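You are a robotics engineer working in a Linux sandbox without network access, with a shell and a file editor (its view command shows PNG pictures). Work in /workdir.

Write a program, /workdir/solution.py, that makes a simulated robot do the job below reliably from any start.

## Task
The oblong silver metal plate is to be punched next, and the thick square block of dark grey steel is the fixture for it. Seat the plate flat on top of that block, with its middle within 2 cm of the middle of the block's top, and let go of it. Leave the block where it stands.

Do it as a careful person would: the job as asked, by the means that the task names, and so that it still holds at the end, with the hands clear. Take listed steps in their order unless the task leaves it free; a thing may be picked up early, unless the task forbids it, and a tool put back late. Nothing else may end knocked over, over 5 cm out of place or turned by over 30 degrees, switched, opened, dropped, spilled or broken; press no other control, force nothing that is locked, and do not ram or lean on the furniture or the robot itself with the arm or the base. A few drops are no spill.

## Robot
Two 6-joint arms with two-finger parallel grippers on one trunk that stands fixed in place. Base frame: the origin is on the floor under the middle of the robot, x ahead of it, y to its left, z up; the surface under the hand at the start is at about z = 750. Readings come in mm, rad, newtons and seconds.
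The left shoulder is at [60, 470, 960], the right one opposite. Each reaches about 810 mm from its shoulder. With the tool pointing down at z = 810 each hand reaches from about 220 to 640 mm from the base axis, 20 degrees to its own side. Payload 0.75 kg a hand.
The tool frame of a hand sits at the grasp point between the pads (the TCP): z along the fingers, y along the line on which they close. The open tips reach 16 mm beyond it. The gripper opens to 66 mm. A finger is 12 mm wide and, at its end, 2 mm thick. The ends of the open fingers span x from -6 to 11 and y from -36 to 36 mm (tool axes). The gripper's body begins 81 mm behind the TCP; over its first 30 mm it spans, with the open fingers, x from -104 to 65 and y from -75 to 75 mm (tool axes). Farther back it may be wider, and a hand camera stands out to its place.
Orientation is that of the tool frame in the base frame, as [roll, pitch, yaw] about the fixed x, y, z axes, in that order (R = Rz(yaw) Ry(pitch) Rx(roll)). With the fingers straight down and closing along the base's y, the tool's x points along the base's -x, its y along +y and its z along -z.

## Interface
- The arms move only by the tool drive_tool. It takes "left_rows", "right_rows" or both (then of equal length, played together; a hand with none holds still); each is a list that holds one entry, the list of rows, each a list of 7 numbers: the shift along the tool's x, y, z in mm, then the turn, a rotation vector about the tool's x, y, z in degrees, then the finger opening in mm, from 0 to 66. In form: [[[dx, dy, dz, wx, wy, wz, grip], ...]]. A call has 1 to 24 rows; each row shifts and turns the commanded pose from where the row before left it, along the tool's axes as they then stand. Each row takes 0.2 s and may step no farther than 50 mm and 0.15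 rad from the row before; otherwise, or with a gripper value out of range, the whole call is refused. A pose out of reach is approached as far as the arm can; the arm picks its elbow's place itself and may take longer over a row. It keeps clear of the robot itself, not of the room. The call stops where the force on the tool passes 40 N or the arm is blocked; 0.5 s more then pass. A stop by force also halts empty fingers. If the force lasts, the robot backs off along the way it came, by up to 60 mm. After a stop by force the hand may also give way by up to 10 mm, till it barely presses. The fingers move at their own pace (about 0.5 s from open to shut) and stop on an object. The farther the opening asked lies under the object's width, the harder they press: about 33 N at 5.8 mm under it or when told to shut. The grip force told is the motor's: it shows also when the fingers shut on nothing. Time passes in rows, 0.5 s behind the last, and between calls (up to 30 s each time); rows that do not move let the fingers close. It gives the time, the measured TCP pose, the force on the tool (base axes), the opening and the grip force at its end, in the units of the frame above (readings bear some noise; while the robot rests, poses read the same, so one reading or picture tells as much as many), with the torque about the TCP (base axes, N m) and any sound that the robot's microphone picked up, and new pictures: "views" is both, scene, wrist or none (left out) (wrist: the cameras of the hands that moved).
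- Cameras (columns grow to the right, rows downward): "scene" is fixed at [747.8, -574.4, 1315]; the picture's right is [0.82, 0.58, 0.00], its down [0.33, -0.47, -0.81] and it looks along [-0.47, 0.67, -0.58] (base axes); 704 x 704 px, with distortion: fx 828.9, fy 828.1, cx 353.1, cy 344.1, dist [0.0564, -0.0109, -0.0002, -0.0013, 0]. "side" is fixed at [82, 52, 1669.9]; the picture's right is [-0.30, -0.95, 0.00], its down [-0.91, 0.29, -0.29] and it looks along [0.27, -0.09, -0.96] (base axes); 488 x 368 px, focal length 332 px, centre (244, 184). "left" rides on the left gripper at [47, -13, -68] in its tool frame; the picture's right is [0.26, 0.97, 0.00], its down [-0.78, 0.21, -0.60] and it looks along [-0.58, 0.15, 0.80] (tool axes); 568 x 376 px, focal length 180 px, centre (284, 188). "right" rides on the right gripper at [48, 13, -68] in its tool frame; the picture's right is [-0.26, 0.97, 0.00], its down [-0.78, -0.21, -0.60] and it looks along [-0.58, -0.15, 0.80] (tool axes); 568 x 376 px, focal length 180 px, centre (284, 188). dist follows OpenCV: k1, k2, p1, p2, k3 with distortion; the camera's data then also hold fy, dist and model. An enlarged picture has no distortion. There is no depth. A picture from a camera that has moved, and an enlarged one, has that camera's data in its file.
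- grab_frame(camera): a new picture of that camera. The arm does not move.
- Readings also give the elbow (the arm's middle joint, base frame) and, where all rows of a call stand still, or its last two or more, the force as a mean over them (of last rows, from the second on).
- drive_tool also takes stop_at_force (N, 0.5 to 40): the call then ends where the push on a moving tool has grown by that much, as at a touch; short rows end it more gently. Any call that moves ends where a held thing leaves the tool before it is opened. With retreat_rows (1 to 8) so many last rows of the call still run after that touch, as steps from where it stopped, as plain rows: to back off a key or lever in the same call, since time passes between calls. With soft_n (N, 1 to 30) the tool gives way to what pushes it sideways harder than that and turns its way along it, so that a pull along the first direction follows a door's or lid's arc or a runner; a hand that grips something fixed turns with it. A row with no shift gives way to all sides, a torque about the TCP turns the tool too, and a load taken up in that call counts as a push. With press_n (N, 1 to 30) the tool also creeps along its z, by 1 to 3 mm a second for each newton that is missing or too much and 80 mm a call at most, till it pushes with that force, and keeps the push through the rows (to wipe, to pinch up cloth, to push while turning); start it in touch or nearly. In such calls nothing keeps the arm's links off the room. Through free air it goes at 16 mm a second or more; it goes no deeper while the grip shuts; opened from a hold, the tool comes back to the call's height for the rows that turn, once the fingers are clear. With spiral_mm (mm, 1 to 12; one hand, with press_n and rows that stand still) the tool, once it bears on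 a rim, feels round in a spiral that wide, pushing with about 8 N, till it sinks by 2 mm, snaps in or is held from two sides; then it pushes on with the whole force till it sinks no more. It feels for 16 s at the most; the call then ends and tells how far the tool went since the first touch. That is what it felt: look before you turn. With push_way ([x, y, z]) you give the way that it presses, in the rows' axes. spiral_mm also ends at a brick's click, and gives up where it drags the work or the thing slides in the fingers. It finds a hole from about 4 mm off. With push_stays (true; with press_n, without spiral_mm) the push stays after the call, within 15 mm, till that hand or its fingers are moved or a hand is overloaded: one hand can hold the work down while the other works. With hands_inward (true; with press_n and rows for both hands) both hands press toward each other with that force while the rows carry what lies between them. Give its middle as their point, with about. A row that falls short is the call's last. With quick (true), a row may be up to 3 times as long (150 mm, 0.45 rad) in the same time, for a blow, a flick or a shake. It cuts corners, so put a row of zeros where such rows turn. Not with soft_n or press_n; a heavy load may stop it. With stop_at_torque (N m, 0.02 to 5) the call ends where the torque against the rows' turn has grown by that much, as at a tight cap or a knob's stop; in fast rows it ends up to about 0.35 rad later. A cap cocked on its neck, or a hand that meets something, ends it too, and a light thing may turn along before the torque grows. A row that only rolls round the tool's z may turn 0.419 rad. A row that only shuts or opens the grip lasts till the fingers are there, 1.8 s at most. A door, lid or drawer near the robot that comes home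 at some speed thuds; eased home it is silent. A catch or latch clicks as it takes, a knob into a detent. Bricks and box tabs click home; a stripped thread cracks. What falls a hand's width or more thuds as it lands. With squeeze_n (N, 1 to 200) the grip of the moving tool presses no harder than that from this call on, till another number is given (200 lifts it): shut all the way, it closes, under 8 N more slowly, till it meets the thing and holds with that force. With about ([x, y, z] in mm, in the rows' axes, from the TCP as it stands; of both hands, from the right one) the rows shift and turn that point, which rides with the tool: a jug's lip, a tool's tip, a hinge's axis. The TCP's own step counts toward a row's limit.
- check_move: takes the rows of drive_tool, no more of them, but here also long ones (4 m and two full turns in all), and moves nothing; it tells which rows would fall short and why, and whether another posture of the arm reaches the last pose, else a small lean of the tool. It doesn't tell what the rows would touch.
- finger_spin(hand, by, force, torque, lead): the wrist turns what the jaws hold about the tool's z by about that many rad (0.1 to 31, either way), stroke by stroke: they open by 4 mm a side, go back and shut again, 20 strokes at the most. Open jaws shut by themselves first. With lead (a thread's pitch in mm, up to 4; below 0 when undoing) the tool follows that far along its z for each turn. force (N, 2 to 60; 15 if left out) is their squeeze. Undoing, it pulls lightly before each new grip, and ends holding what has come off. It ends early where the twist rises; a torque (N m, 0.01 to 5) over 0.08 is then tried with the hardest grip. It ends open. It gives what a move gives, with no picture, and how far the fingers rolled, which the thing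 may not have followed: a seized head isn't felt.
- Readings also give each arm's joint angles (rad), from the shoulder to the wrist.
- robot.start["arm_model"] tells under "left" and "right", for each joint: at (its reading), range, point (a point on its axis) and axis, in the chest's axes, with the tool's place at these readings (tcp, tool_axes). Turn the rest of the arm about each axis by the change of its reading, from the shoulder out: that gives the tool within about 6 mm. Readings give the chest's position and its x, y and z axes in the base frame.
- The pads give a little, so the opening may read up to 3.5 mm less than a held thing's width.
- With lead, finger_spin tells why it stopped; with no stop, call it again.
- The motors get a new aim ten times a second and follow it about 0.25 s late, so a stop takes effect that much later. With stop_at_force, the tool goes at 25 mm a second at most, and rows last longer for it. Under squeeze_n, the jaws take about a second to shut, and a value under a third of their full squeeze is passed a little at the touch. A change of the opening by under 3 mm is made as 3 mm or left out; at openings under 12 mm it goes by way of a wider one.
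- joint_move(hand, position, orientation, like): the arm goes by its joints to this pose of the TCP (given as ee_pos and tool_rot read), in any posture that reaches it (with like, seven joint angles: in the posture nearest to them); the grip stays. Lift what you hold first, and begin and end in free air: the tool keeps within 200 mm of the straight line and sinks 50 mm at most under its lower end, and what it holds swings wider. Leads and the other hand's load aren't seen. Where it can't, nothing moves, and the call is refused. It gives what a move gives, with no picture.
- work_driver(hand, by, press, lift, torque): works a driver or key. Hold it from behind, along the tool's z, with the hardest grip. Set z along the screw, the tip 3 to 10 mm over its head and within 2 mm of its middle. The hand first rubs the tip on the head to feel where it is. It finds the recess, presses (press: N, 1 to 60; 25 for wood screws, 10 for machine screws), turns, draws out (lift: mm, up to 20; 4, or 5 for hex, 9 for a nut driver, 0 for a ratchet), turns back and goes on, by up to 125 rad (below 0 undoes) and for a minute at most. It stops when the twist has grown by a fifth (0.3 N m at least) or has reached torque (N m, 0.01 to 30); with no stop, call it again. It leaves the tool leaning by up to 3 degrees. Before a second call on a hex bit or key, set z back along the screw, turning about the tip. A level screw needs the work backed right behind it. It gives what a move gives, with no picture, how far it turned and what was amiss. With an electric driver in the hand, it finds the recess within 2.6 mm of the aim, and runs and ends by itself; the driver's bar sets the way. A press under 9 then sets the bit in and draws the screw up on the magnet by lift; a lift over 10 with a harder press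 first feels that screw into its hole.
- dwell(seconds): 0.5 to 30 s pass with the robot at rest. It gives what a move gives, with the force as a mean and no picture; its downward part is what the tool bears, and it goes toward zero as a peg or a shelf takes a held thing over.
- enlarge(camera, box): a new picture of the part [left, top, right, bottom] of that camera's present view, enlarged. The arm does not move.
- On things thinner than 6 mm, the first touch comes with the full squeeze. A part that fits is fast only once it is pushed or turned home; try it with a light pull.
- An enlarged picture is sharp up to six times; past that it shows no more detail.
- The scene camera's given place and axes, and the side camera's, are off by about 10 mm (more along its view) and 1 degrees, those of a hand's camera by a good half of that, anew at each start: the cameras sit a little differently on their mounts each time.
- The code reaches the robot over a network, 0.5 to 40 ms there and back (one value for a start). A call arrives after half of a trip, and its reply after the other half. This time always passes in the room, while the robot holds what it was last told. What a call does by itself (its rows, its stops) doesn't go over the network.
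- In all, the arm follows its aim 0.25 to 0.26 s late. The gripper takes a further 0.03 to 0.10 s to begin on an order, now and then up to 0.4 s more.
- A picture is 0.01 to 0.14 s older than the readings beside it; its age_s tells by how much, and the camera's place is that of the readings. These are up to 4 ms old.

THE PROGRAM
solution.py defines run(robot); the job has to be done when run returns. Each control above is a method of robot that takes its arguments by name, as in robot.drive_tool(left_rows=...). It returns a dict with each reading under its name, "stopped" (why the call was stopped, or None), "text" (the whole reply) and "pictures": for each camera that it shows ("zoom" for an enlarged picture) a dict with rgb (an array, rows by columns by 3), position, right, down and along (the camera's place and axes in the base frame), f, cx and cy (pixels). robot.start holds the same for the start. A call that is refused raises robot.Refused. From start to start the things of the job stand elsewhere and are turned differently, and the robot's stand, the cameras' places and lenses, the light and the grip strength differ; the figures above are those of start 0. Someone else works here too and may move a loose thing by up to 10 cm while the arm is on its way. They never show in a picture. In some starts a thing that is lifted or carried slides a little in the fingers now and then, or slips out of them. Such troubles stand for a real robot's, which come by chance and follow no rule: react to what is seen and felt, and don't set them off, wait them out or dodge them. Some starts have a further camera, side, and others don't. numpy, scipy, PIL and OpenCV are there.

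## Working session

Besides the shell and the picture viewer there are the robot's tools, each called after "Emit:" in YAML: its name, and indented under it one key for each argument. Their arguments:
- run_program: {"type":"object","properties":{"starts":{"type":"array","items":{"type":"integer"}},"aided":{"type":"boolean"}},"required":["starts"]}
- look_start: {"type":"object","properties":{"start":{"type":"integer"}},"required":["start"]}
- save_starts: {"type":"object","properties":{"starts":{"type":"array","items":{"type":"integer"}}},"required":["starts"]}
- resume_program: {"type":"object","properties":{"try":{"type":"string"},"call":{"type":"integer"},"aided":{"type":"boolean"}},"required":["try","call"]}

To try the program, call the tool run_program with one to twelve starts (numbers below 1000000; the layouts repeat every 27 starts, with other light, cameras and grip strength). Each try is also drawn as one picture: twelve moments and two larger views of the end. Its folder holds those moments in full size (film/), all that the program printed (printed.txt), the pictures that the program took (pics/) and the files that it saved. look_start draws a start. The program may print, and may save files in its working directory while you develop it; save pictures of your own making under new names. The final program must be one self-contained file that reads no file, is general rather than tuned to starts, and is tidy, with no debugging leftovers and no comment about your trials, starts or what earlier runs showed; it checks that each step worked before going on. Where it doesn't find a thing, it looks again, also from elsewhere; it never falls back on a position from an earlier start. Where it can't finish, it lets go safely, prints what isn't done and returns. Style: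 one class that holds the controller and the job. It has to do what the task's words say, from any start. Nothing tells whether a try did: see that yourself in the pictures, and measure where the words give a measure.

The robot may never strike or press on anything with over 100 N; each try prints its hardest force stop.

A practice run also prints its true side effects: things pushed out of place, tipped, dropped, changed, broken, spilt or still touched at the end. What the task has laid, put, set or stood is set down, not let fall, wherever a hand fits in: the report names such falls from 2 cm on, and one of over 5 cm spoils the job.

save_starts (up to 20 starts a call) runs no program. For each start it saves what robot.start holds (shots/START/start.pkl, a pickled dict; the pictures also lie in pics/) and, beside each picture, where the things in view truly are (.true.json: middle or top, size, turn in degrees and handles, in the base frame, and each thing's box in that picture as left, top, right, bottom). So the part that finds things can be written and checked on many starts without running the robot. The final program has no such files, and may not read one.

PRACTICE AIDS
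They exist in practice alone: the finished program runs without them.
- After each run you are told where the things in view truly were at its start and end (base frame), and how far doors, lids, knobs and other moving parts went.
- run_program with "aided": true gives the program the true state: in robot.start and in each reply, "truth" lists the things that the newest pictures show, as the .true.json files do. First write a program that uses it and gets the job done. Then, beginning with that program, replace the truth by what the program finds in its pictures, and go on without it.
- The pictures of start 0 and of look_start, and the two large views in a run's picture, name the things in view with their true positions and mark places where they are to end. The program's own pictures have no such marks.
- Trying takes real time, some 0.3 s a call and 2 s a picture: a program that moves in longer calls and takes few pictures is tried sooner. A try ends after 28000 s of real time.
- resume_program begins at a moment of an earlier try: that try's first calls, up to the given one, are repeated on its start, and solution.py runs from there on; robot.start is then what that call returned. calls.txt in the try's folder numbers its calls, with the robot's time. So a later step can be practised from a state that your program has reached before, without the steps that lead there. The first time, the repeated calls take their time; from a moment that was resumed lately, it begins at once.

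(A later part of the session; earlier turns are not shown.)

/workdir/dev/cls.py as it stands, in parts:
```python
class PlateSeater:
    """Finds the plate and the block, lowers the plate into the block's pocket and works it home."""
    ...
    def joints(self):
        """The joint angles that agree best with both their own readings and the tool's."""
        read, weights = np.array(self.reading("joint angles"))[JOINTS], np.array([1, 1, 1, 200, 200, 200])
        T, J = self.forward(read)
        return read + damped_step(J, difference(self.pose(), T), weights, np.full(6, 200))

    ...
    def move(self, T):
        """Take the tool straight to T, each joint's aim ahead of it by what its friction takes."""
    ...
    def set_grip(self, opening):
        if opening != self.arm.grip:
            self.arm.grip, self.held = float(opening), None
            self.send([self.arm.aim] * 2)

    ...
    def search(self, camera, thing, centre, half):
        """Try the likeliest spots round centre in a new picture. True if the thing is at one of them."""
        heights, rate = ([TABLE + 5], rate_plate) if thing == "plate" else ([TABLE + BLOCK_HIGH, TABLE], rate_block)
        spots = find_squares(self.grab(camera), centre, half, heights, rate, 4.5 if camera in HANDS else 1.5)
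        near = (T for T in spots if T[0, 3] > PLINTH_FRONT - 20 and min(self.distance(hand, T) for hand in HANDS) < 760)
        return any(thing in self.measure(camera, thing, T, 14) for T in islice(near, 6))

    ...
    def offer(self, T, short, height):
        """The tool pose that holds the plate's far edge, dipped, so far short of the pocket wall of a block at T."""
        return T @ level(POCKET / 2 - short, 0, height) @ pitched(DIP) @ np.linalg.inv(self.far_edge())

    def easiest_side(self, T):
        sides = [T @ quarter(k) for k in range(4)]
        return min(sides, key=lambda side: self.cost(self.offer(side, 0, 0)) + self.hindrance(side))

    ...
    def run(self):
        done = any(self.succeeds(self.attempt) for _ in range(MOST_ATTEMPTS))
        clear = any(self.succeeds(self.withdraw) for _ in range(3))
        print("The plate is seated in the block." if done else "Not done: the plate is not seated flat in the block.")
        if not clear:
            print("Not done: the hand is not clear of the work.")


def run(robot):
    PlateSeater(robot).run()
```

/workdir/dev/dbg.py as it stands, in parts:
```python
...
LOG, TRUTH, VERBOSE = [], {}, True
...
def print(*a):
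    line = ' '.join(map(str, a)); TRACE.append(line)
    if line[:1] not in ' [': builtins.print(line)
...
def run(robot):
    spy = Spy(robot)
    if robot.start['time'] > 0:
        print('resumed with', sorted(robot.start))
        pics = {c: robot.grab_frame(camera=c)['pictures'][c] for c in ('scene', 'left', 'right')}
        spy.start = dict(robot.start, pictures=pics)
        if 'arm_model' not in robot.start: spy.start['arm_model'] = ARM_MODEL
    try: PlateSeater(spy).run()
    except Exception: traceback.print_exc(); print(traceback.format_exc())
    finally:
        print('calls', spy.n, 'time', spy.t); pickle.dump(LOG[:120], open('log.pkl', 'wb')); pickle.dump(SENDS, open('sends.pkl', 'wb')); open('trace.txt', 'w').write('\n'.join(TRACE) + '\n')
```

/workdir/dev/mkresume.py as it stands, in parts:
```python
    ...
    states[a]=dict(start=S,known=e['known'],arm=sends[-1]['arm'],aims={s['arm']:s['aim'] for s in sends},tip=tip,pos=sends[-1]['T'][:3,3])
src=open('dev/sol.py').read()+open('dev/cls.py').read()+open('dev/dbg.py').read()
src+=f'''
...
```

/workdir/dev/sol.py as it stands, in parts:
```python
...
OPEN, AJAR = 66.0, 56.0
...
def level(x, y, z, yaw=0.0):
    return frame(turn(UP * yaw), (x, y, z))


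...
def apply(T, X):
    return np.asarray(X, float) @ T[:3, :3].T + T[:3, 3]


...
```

```bash
cd /workdir; grep -v "^    free" runs/054_start128/trace.txt | cut -c1-200 | sed -n 1,110p
```

```text
resumed with ['arm_model', 'chest axes', 'chest position', 'left_ee_pos', 'left_elbow', 'left_finger_force', 'left_ft_force', 'left_ft_torque', 'left_joint angles', 'left_opening', 'left_tool_rot', 'p
[0 46s] == locate plate right
  see#2 scene plate P [408.2  28.6 727.9] [129.4   1.   -0.7] TRUE [401.0, 39.0, 752.0] 129.0 0 B [367.0, 87.0] 37.0
[2 46s] == locate block right
  see#4 scene block B [374.4  77.3 744.4] [37.5 -0.5 -1.3] TRUE [401.0, 39.0, 752.0] 129.0 0 B [367.0, 87.0] 37.0
Setback: the hand fell short of its place.
  move [ 395. -470. 1001.] lean 0 miss [-0.7 -1.3 -1.5] [3.1 0.2 0.4] push 2.8 F [-12.7, 1.0, -6.3]
[9 62s] == inspect plate left
Setback: the hand fell short of its place.
[11 70s] == locate plate left
  see#13 scene plate P [407.9  28.4 727.6] [129.4   1.   -0.7] TRUE [401.0, 39.0, 752.0] 129.0 0 B [367.0, 87.0] 37.0
[13 70s] == inspect plate left
  move [392.  48. 868.] lean 15 miss [-5.   3.9 -6.7] [1.  0.4 0.3] push 3.3 F [-12.0, 16.9, -0.8]
  see#16 left plate P [395.5  26.1 752.6] [133.    0.9   4.6] TRUE [401.0, 39.0, 752.0] 129.0 0 B [367.0, 87.0] 37.0
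[16 76s] == inspect block left
  move [359.  97. 883.] lean 15 miss [ 2.1 -2.5 -2.1] [-0.3 -0.1 -0.1] push -7.5 F [11.6, -15.6, -2.3]
  see#19 left block B [360.6  73.  770.3] [41.3  4.5 -1.1] rel [ -1.3 -59.8 -16.9] [1.9 0.  0.3] TRUE [401.0, 39.0, 752.0] 129.0 0 B [367.0, 87.0] 37.0
  fingers [-2.2 -6.2  2.4] 0.58 singles [-2.2 -6.2  2.2] 0.60 [-2.  -6.2  2.4] 0.59 [-2.2 -6.2  2.6] 0.56
[19 78s] == draw_clear left
  move [395.  39. 831.] lean 15 miss [-1.4  3.3  0.3] [ 0.2  0.3 -0.3] push 4.4 F [-13.8, 17.1, 1.5]
  grip 0 0.0 20.5
  move [405.  27. 782.] lean 15 miss [ 0.3 -2.4  1.4] [-0.2 -0.3  0.1] push 4.7 F [-11.9, 15.2, 4.1]
  creep 17 True left [-0.8 -0.1 -9.9] [ 0.2 -0.1 -0.4] F [0.4, 3.9, 10.8]
  creep 19 True left [ 0.9 -0.7 -5.3] [ 1.9  1.2 -0. ] F [-15.5, 17.3, 15.8]
  grip 8.0 7.9 0.0
[64 116s] == inspect plate left
  move [384.  51. 870.] lean 15 miss [ 0.4  1.3 -3.3] [0.3 0.3 0.4] push -8.8 F [13.2, -15.9, -4.5]
  see#67 left plate P [415.2   4.7 753. ] [133.6   0.9   4.6] TRUE [419.0, 17.0, 752.0] 130.0 0 B [367.0, 87.0] 37.0
[67 119s] == inspect block left
  move [347.  98. 885.] lean 15 miss [-0.4 -1.8  2.2] [-0.1 -0.1 -0.2] push -7.6 F [11.4, -15.2, -2.1]
  see#70 left block B [360.2  73.8 767.9] [41.2  4.9 -1.3] TRUE [419.0, 17.0, 752.0] 130.0 0 B [367.0, 87.0] 37.0
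  fingers [-2.2 -6.2  2.6] 0.57 singles [-2.  -6.2  2.4] 0.59 [-2.2 -6.2  2.6] 0.56 [-2.4 -6.   3.2] 0.58 [-2.4 -6.2  2.8] 0.55
[70 121s] == pick left
  grip 56.0 56.5 0.0
  move [416.  16. 871.] lean 5 miss [-0.4  1.7 -0.6] [0.1 0.2 0. ] push 3.5 F [-21.5, 25.0, -2.8]
  see#73 left plate P [420.1   7.7 750.4] [132.2   1.5   4.7] TRUE [419.0, 17.0, 752.0] 130.0 0 B [367.0, 87.0] 37.0
  move [418.  16. 814.] lean 5 miss [ 2.1 -1.5  1.4] [-0.2 -0.2 -0.1] push 4.6 F [-0.9, -0.2, 4.6]
  see#75 left plate P [423.1  12.1 750.8] [132.8   1.3   4.7] TRUE [419.0, 17.0, 752.0] 130.0 0 B [367.0, 87.0] 37.0
  move [419.  18. 779.] lean 5 miss [ 0.4 -1.2  1.7] [-0.  -0.2 -0.3] push 5.0 F [4.6, -5.5, 5.3]
  see#77 left plate P [425.3  15.  751.3] [133.2   1.4   4.6] TRUE [419.0, 17.0, 752.0] 130.0 0 B [367.0, 87.0] 37.0
  creep 4 False left [-0.2 -1.2  1.3] [-0.3 -0.2 -0.3] F [2.1, -4.0, 3.0]
  creep 7 True left [-1.4  1.2 -6.6] [ 0.3  0.2 -0.2] F [5.9, -4.6, 10.5]
  grip 0 39.4 25.9
Setback: the arm was stopped: stopped in row 1 (left hand): the held thing left the tool; the commanded pose is now the measured one.
  move [ 393.  476. 1004.] lean 0 miss [-1.   0.1 -2.5] [-1.2  0.3  0.1] push -10.1 F [15.0, -0.9, 0.7]
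[94 151s] == inspect block right
  move [327.  45. 877.] lean 25 miss [ 4.6 -4.6 -9.8] [-1.9 -0.4 -0.4] push 5.3 F [-6.2, -16.8, 2.1]
  see#98 right block B [370.7  95.1 773.2] [38.6 -2.1 -1. ] TRUE [420.0, 8.0, 753.0] 131.0 1 B [367.0, 87.0] 37.0
[98 157s] == inspect plate right
  move [409. -17. 866.] lean 20 miss [-0.7  2.3 -0.5] [0.2 0.1 0.3] push 3.5 F [-11.8, -17.0, -0.3]
  see#101 right plate P [427.1  13.7 755.4] [131.9   2.3  -2.4] TRUE [420.0, 8.0, 753.0] 131.0 1 B [367.0, 87.0] 37.0
  fingers [ 0.  -2.  -0.2] 0.56 singles [ 0.2 -2.  -0.8] 0.60 [ 0. -2.  0.] 0.55 [ 0.  -2.2  0. ] 0.53
[101 160s] == pick right
  grip 56.0 56.0 0.1
  move [377. -23. 856.] lean 32 miss [ 0.8 -1.5 -3.9] [-0.2  0.  -0.3] push -6.7 F [9.6, 15.6, -4.2]
  see#104 right plate P [421.8  17.5 758.8] [132.7   1.7  -2.1] TRUE [420.0, 8.0, 753.0] 131.0 1 B [367.0, 87.0] 37.0
  move [396.  -2. 813.] lean 32 miss [0.  0.3 3.9] [0.2 0.1 0.2] push 5.2 F [-9.7, -13.2, 4.3]
  see#106 right plate P [421.4  16.7 758.2] [132.6   1.7  -2.2] TRUE [420.0, 8.0, 753.0] 131.0 1 B [367.0, 87.0] 37.0
  move [413.  13. 784.] lean 32 miss [-0.1 -0.6 -0.4] [-0.1 -0.2 -0.2] push 5.0 F [-9.4, -13.7, 5.3]
  see#108 right plate P [420.2  16.  758.1] [132.6   1.7  -2.2] TRUE [420.0, 8.0, 753.0] 131.0 1 B [367.0, 87.0] 37.0
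  creep 7 False left [-1.   0.1 -1.7] [-0.1  0.1  0. ] F [-0.6, -0.3, 5.7]
  creep 10 True left [-1.   0.2 -5.7] [-0.1  0.2 -0.1] F [-1.3, -0.5, 11.2]
  grip 0 39.4 26.1
Setback: the arm was stopped: stopped in row 2 (right hand): the held thing left the tool; the commanded pose is now the measured one.
[128 185s] == inspect plate right
  move [398.   3. 866.] lean 20 miss [-2.1 -1.4 -8.6] [-0.5  0.7  0.3] push -8.2 F [-1.2, -0.7, -8.4]
  see#131 right plate P [429.3  23.6 756.3] [130.4   2.3  -2.5] TRUE [423.0, 17.0, 753.0] 129.0 1 B [367.0, 87.0] 37.0
[131 188s] == inspect block right
  move [328.  63. 873.] lean 30 miss [ 3.2 -0.7  1.8] [-0.4 -0.7 -0.4] push -6.4 F [6.9, 17.3, -3.2]
  see#134 right block B [370.2  95.4 774.1] [38.7 -2.2 -1.2] TRUE [423.0, 17.0, 753.0] 129.0 1 B [367.0, 87.0] 37.0
  fingers [ 0.  -2.  -0.2] 0.56 singles [ 0. -2.  0.] 0.55 [ 0.  -2.2  0. ] 0.53 [ 0.  -2.  -0.4] 0.56 [ 0.  -2.  -0.2] 0.61
[134 190s] == pick right
  grip 56.0 56.0 0.1
  move [378. -12. 856.] lean 33 miss [-2.6  1.6  1.7] [0.6 0.2 0.1] push -7.3 F [8.4, 17.1, -4.5]
  see#137 right plate P [424.6  26.8 759.1] [131.2   1.7  -2.3] TRUE [423.0, 17.0, 753.0] 129.0 1 B [367.0, 87.0] 37.0
  move [398.   8. 813.] lean 32 miss [0.7 0.4 2.1] [ 0.  -0.1 -0.2] push 5.6 F [-8.9, -13.2, 4.8]
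  see#139 right plate P [423.4  26.  758.5] [131.2   1.7  -2.2] TRUE [423.0, 17.0, 753.0] 129.0 1 B [367.0, 87.0] 37.0
  move [415.  22. 784.] lean 32 miss [0.3 0.9 0.1] [ 0.1 -0.1  0.2] push 6.0 F [-8.8, -12.3, 6.2]
  see#141 right plate P [422.7  26.1 758.1] [131.    1.6  -2.5] TRUE [423.0, 17.0, 753.0] 129.0 1 B [367.0, 87.0] 37.0
  creep 7 False left [ 1.4  0.4 -1.3] [ 0.4 -0.5  0. ] F [-2.1, -1.5, 5.3]
  creep 5 True left [-0.4 -0.3 -5.5] [-0.4  0.   0.2] F [-8.4, -13.0, 10.9]
  grip 0 39.4 25.9
  see#156 right plate P [426.7  35.3 790.5] [130.9   0.4  -5.4] tip [-1.5  0.5 -1.7] TRUE [427.0, 27.0, 777.0] 129.0 4 B [367.0, 87.0] 37.0
[156 210s] == carry right
Setback: the arm was stopped: stopped in row 1 (right hand): the held thing left the tool; the commanded pose is now the measured one.
[158 212s] == inspect plate right
  move [392.   8. 862.] lean 25 miss [-1.3 -2.  -7.6] [-0.6  0.4  0.1] push -7.5 F [-2.4, -2.6, -8.0]
  see#161 right plate P [432.8  35.8 757.5] [135.4   2.4  -2.4] TRUE [428.0, 29.0, 753.0] 134.0 1 B [367.0, 87.0] 37.0
[161 214s] == inspect block right
  move [327.  63. 873.] lean 30 miss [ 0.9 -0.7  4.9] [ 0.1 -0.4 -0.2] push 2.7 F [-6.8, -18.2, -0.8]
  see#164 right block B [370.2  95.4 774.2] [38.7 -2.2 -1.1] TRUE [428.0, 29.0, 753.0] 134.0 1 B [367.0, 87.0] 37.0
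  fingers [ 0.  -2.  -0.2] 0.58 singles [ 0.  -2.  -0.4] 0.56 [ 0.  -2.  -0.2] 0.61 [-0.2 -2.2  0.2] 0.54 [-0.2 -2.   0. ] 0.59
[164 217s] == pick right
  grip 56.0 56.0 0.1
  move [385.  -4. 858.] lean 32 miss [-0.9  1.5 -2.6] [0.1 0.3 0.2] push -8.2 F [9.1, 16.4, -5.6]
  see#167 right plate P [429.7  37.3 758.9] [135.8   2.   -2.3] TRUE [428.0, 29.0, 753.0] 134.0 1 B [367.0, 87.0] 37.0
  move [404.  17. 813.] lean 32 miss [0.1 1.1 3.3] [-0.  -0.1 -0.2] push 4.5 F [-9.4, -13.9, 3.7]
  see#169 right plate P [428.5  37.1 758.6] [135.9   2.   -2.3] TRUE [428.0, 29.0, 753.0] 134.0 1 B [367.0, 87.0] 37.0
  move [420.  33. 784.] lean 32 miss [-0.3 -0.6  0.6] [0.4 0.1 0.3] push 4.6 F [-10.4, -15.0, 4.8]
  see#171 right plate P [427.8  36.6 758.2] [135.8   2.   -2.2] TRUE [428.0, 29.0, 753.0] 134.0 1 B [367.0, 87.0] 37.0
  creep 7 False left [-0.6  0.6 -1.3] [-0. -0.  0.] F [0.1, -0.2, 4.3]
  creep 7 True left [-0.5 -0.6 -5.6] [-0.2  0.2 -0.1] F [-3.6, -4.1, 10.4]
  grip 0 39.4 25.9
  see#188 right plate P [430.   45.6 787.4] [136.1   1.5  -3.3] tip [-2.8  0.5 -2. ] TRUE [430.0, 37.0, 780.0] 134.0 0 B [367.0, 87.0] 37.0
[188 238s] == carry right
  move [355.  88. 822.] lean 28 miss [ 1.1 -1.  -2.3] [-0.4 -0.6  0. ] push 3.6 F [-8.4, -22.9, 2.0]
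  see#190 right block B [368.8  94.3 773.6] [38.7 -2.8 -0.9] rel [-7.5 -1.6 30.5] [-0.2  7.8 -1. ] tip [-2.3  0.4 -0.5] TRUE [361.0, 81.0, 798.0] 127.0 7 B [367.0, 87.0] 37.0
[190 240s] == lower right
  move [358.  89. 806.] lean 30 miss [0.4 2.5 2.8] [ 0.1  0.2 -0. ] push 4.5 F [1.0, 5.2, 4.7]
  see#192 right block B [367.9  94.4 773.8] [39.  -2.7 -0.7] rel [-2.5  1.2 19.2] [-0.3  6.1  0. ] tip [-2.4  0.4 -0.5] TRUE [364.0, 86.0, 787.0] 127.0 5 B [367.0, 87.0] 37.0
```

```bash
cd /workdir; cat > dev/t70.py <<'E'
import glob, re, numpy as np
rows=[]
for f in sorted(glob.glob('runs/*/trace.txt')):
    if int(f[5:8])<38: continue
    L=open(f).read().split('\n'); idx=[i for i,l in enumerate(L) if '== pick' in l]
    for n,i in enumerate(idx):
        seg=[]
        for l in L[i+1:]:
            if re.search('== (inspect|locate|work_home|withdraw)',l): break
            seg.append(l)
        t='\n'.join(seg)
        g=re.search(r'grip 0 ([\d.]+) ([\d.]+)',t)
        if not g or float(g[1])<36: continue
        pre=t[:g.start()]
        lean=int(re.findall(r'lean (\d+)',pre)[-1]); cr=re.findall(r'creep \d+ (\w+) left \[\s*(\S+)\s+(\S+)\s+(\S+?)\s*\] \[\s*(\S+)\s+(\S+)\s+(\S+?)\s*\]',pre)[-1]
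        tips=[float(x) for x in re.findall(r'tip \[\s*\S+\s+\S+\s+(\S+?)\s*\]',t)]
        rows.append((f[5:17],n,float(g[1]),float(g[2]),lean,cr[0],float(cr[3]),'held thing left' in t,tips))
S=[r for r in rows if r[7]]; N=[r for r in rows if not r[7]]
print(len(S),len(N))
for name,R in (('slip',S),('held',N)):
    for j,k in ((2,'open'),(3,'force'),(4,'lean'),(6,'left z')): print(name,k,np.percentile([r[j] for r in R],[5,25,50,75,95]).round(1))
    print(name,'tip z',np.percentile([r[8][0] for r in R if r[8]],[5,25,50,75,95]).round(1), 'bears',np.mean([r[5]=='True' for r in R]))
slippy={r[0] for r in S}
for r in rows:
    if r[0] in slippy: print(r[0],r[1],r[2:8],r[8][:4])
print('drift in tries without a slip',np.round(sorted(r[8][1]-r[8][0] for r in N if r[0] not in slippy and len(r[8])>1),1))
E
python3 dev/t70.py
```

```text
25 50
slip open [39.2 39.3 39.4 39.5 39.6]
slip force [24.6 25.2 26.1 32.6 33.1]
slip lean [14. 18. 30. 32. 33.]
slip left z [-6.5 -6.1 -5.9 -5.5 -5. ]
slip tip z [-3.7 -3.2 -2.9 -2.1  3.8] bears 0.96
held open [39.2 39.4 39.4 39.5 39.6]
held force [24.4 26.  28.2 32.8 33.2]
held lean [15.  18.2 28.  33.  35.6]
held left z [-6.8 -6.2 -5.8 -5.6 -5.2]
held tip z [-3.4 -3.1 -2.9 -2.6 -2.1] bears 0.96
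038_start50/ 0 (39.5, 27.2, 32, 'True', -5.5, True) []
038_start50/ 1 (39.5, 27.0, 37, 'True', -5.2, False) [-3.0, 0.0, 0.1, 0.1]
038_start50/ 4 (39.5, 27.4, 14, 'True', -6.2, True) [-2.8]
038_start50/ 5 (39.5, 27.1, 19, 'True', -5.7, False) [-2.5, -2.5, -2.5, -2.5]
038_start54/ 0 (39.6, 25.7, 20, 'True', -5.6, False) [-2.6, -2.6, -2.5, -2.5]
038_start54/ 1 (39.6, 25.2, 15, 'True', -5.8, False) [-2.8]
038_start54/ 2 (39.6, 25.0, 14, 'True', -5.8, False) [-3.0, -3.0, -3.0, -3.0]
038_start54/ 3 (39.6, 25.2, 21, 'True', -5.4, True) [-3.4]
038_start54/ 4 (39.6, 25.0, 18, 'True', -4.5, True) [-4.0, -3.2, -3.2, -3.0]
038_start54/ 5 (39.6, 25.3, 14, 'True', -5.3, True) []
038_start54/ 6 (39.6, 24.6, 14, 'True', -5.0, True) [-3.6]
038_start54/ 7 (39.6, 25.2, 15, 'True', -1.0, False) [-7.7, -7.7, -7.7, -7.7]
038_start54/ 8 (39.6, 24.5, 15, 'True', -5.6, False) [-2.9]
038_start54/ 9 (39.6, 25.0, 15, 'True', -5.9, False) [-3.0]
038_start57/ 0 (39.3, 32.9, 32, 'True', -5.0, True) []
038_start57/ 1 (39.3, 33.0, 32, 'True', -5.4, True) [-2.5]
038_start57/ 2 (39.3, 32.7, 32, 'True', -6.0, True) [-2.9]
038_start57/ 3 (40.8, 33.0, 36, 'False', -5.0, False) [-3.2, -3.2, -3.2, -3.2]
040_start43/ 0 (39.2, 32.6, 24, 'True', -6.1, True) []
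040_start43/ 1 (39.2, 32.9, 24, 'True', -6.6, False) [-2.3, 0.4, 0.5, 0.4]
040_start54/ 0 (39.6, 24.5, 25, 'True', -6.3, True) [5.5]
040_start54/ 1 (39.2, 24.9, 26, 'True', -6.0, True) []
040_start54/ 2 (39.6, 24.8, 30, 'True', -6.0, True) []
040_start54/ 3 (39.2, 24.9, 30, 'False', -6.0, True) [-1.7]
040_start54/ 4 (39.6, 24.9, 35, 'True', -5.8, False) [-2.6, -2.6, -2.6, -2.6]
041_start91/ 0 (39.5, 27.2, 33, 'True', -5.7, True) []
041_start91/ 1 (39.5, 27.4, 32, 'True', -6.4, False) [-2.9, -1.2, -1.2, -1.2]
041_start94/ 0 (39.4, 26.1, 33, 'True', -5.9, True) [-3.1]
041_start94/ 1 (39.4, 25.9, 18, 'True', -5.5, True) [3.1]
041_start94/ 2 (39.4, 26.2, 23, 'True', -5.9, False) [-2.8]
041_start94/ 3 (39.4, 26.0, 18, 'True', -6.1, False) [-2.6, -0.4, 0.5, 0.4]
041_start96/ 0 (39.4, 33.3, 30, 'True', -6.1, True) [-3.3]
041_start96/ 1 (39.3, 33.0, 25, 'True', -5.9, True) [-2.9]
041_start96/ 2 (39.4, 33.2, 20, 'True', -6.2, False) [-2.7, -2.1, -1.6, -1.6]
048_start116 0 (39.4, 27.8, 40, 'True', -15.6, True) []
048_start116 1 (38.9, 28.0, 45, 'True', -13.8, False) [5.1]
048_start116 2 (39.4, 28.4, 26, 'True', -5.7, False) [-3.1, -0.3, -0.4, -0.4]
051_start125 0 (39.4, 33.1, 18, 'True', -5.6, True) [-3.2]
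051_start125 1 (39.4, 32.9, 18, 'True', -5.8, False) [-2.9, -0.5, -0.4, -0.4]
051_start134 0 (39.4, 27.6, 32, 'True', -6.2, True) [-2.8]
051_start134 1 (39.4, 28.0, 18, 'True', -5.9, False) [-2.5, -2.5, -2.5, -0.1]
054_start128 0 (39.4, 25.9, 5, 'True', -6.6, True) []
054_start128 1 (39.4, 26.1, 32, 'True', -5.7, True) []
054_start128 2 (39.4, 25.9, 32, 'True', -5.5, True) [-1.7]
054_start128 3 (39.4, 25.9, 32, 'True', -5.6, False) [-2.0, -0.5, -0.5, -0.5]
drift in tries without a slip [-0.1 -0.1  0.   0.   0.   0.   0.   0.   0.   0.   0.   0.   0.   0.
  0.   0.   0.   0.   1.4  1.8  1.9  3.1]
```

```bash
cd /workdir; python3 - <<'E'
d = open('dev/dbg.py').read()
d = d.replace("    try: PlateSeater(spy).run()\n", """    try:
        job = PlateSeater(spy)
        if robot.start['time'] > 0:
            for job.arm in job.arms.values(): job.arm.aim = job.joints()
        job.run()
""")
open('dev/dbg.py', 'w').write(d)
open('dev/drop.py', 'w').write('''

_carry, DROPPED = PlateSeater.carry, []
def carry(s):
    if DROPPED: return _carry(s)
    DROPPED.append(1)
    rng = np.random.default_rng(int(abs(s.robot.start['left_ee_pos'][0] * 10 + s.robot.start['right_ee_pos'][1] * 1000)))
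    block = s.easiest_side(s.known['block'])
    back = s.known['plate'][:2, 3] - block[:2, 3]; a = np.arctan2(back[1], back[0]) + rng.uniform(-1, 1); r = rng.uniform(15, 70)
    s.move(level(r * np.cos(a), r * np.sin(a), 0) @ s.offer(block, 0, 27))
    s.set_grip(AJAR); s.robot.grab_frame(camera=s.arm.name)
    t = TRUTH['oblong blank backup plate']; b = TRUTH['steel punching block']
    print('DROP r', round(r), 'lands', apply(np.linalg.inv(level(*b['centre'], np.radians(b['yaw']))), t['centre']), 'tilt', t['tilt'])
    raise RuntimeError('dropped')
PlateSeater.carry = carry
MOST_ATTEMPTS = 10
''')
E
cat dev/sol.py dev/cls.py dev/dbg.py dev/drop.py > solution.py; python3 -c "import solution"
```

```text
(no output)
```

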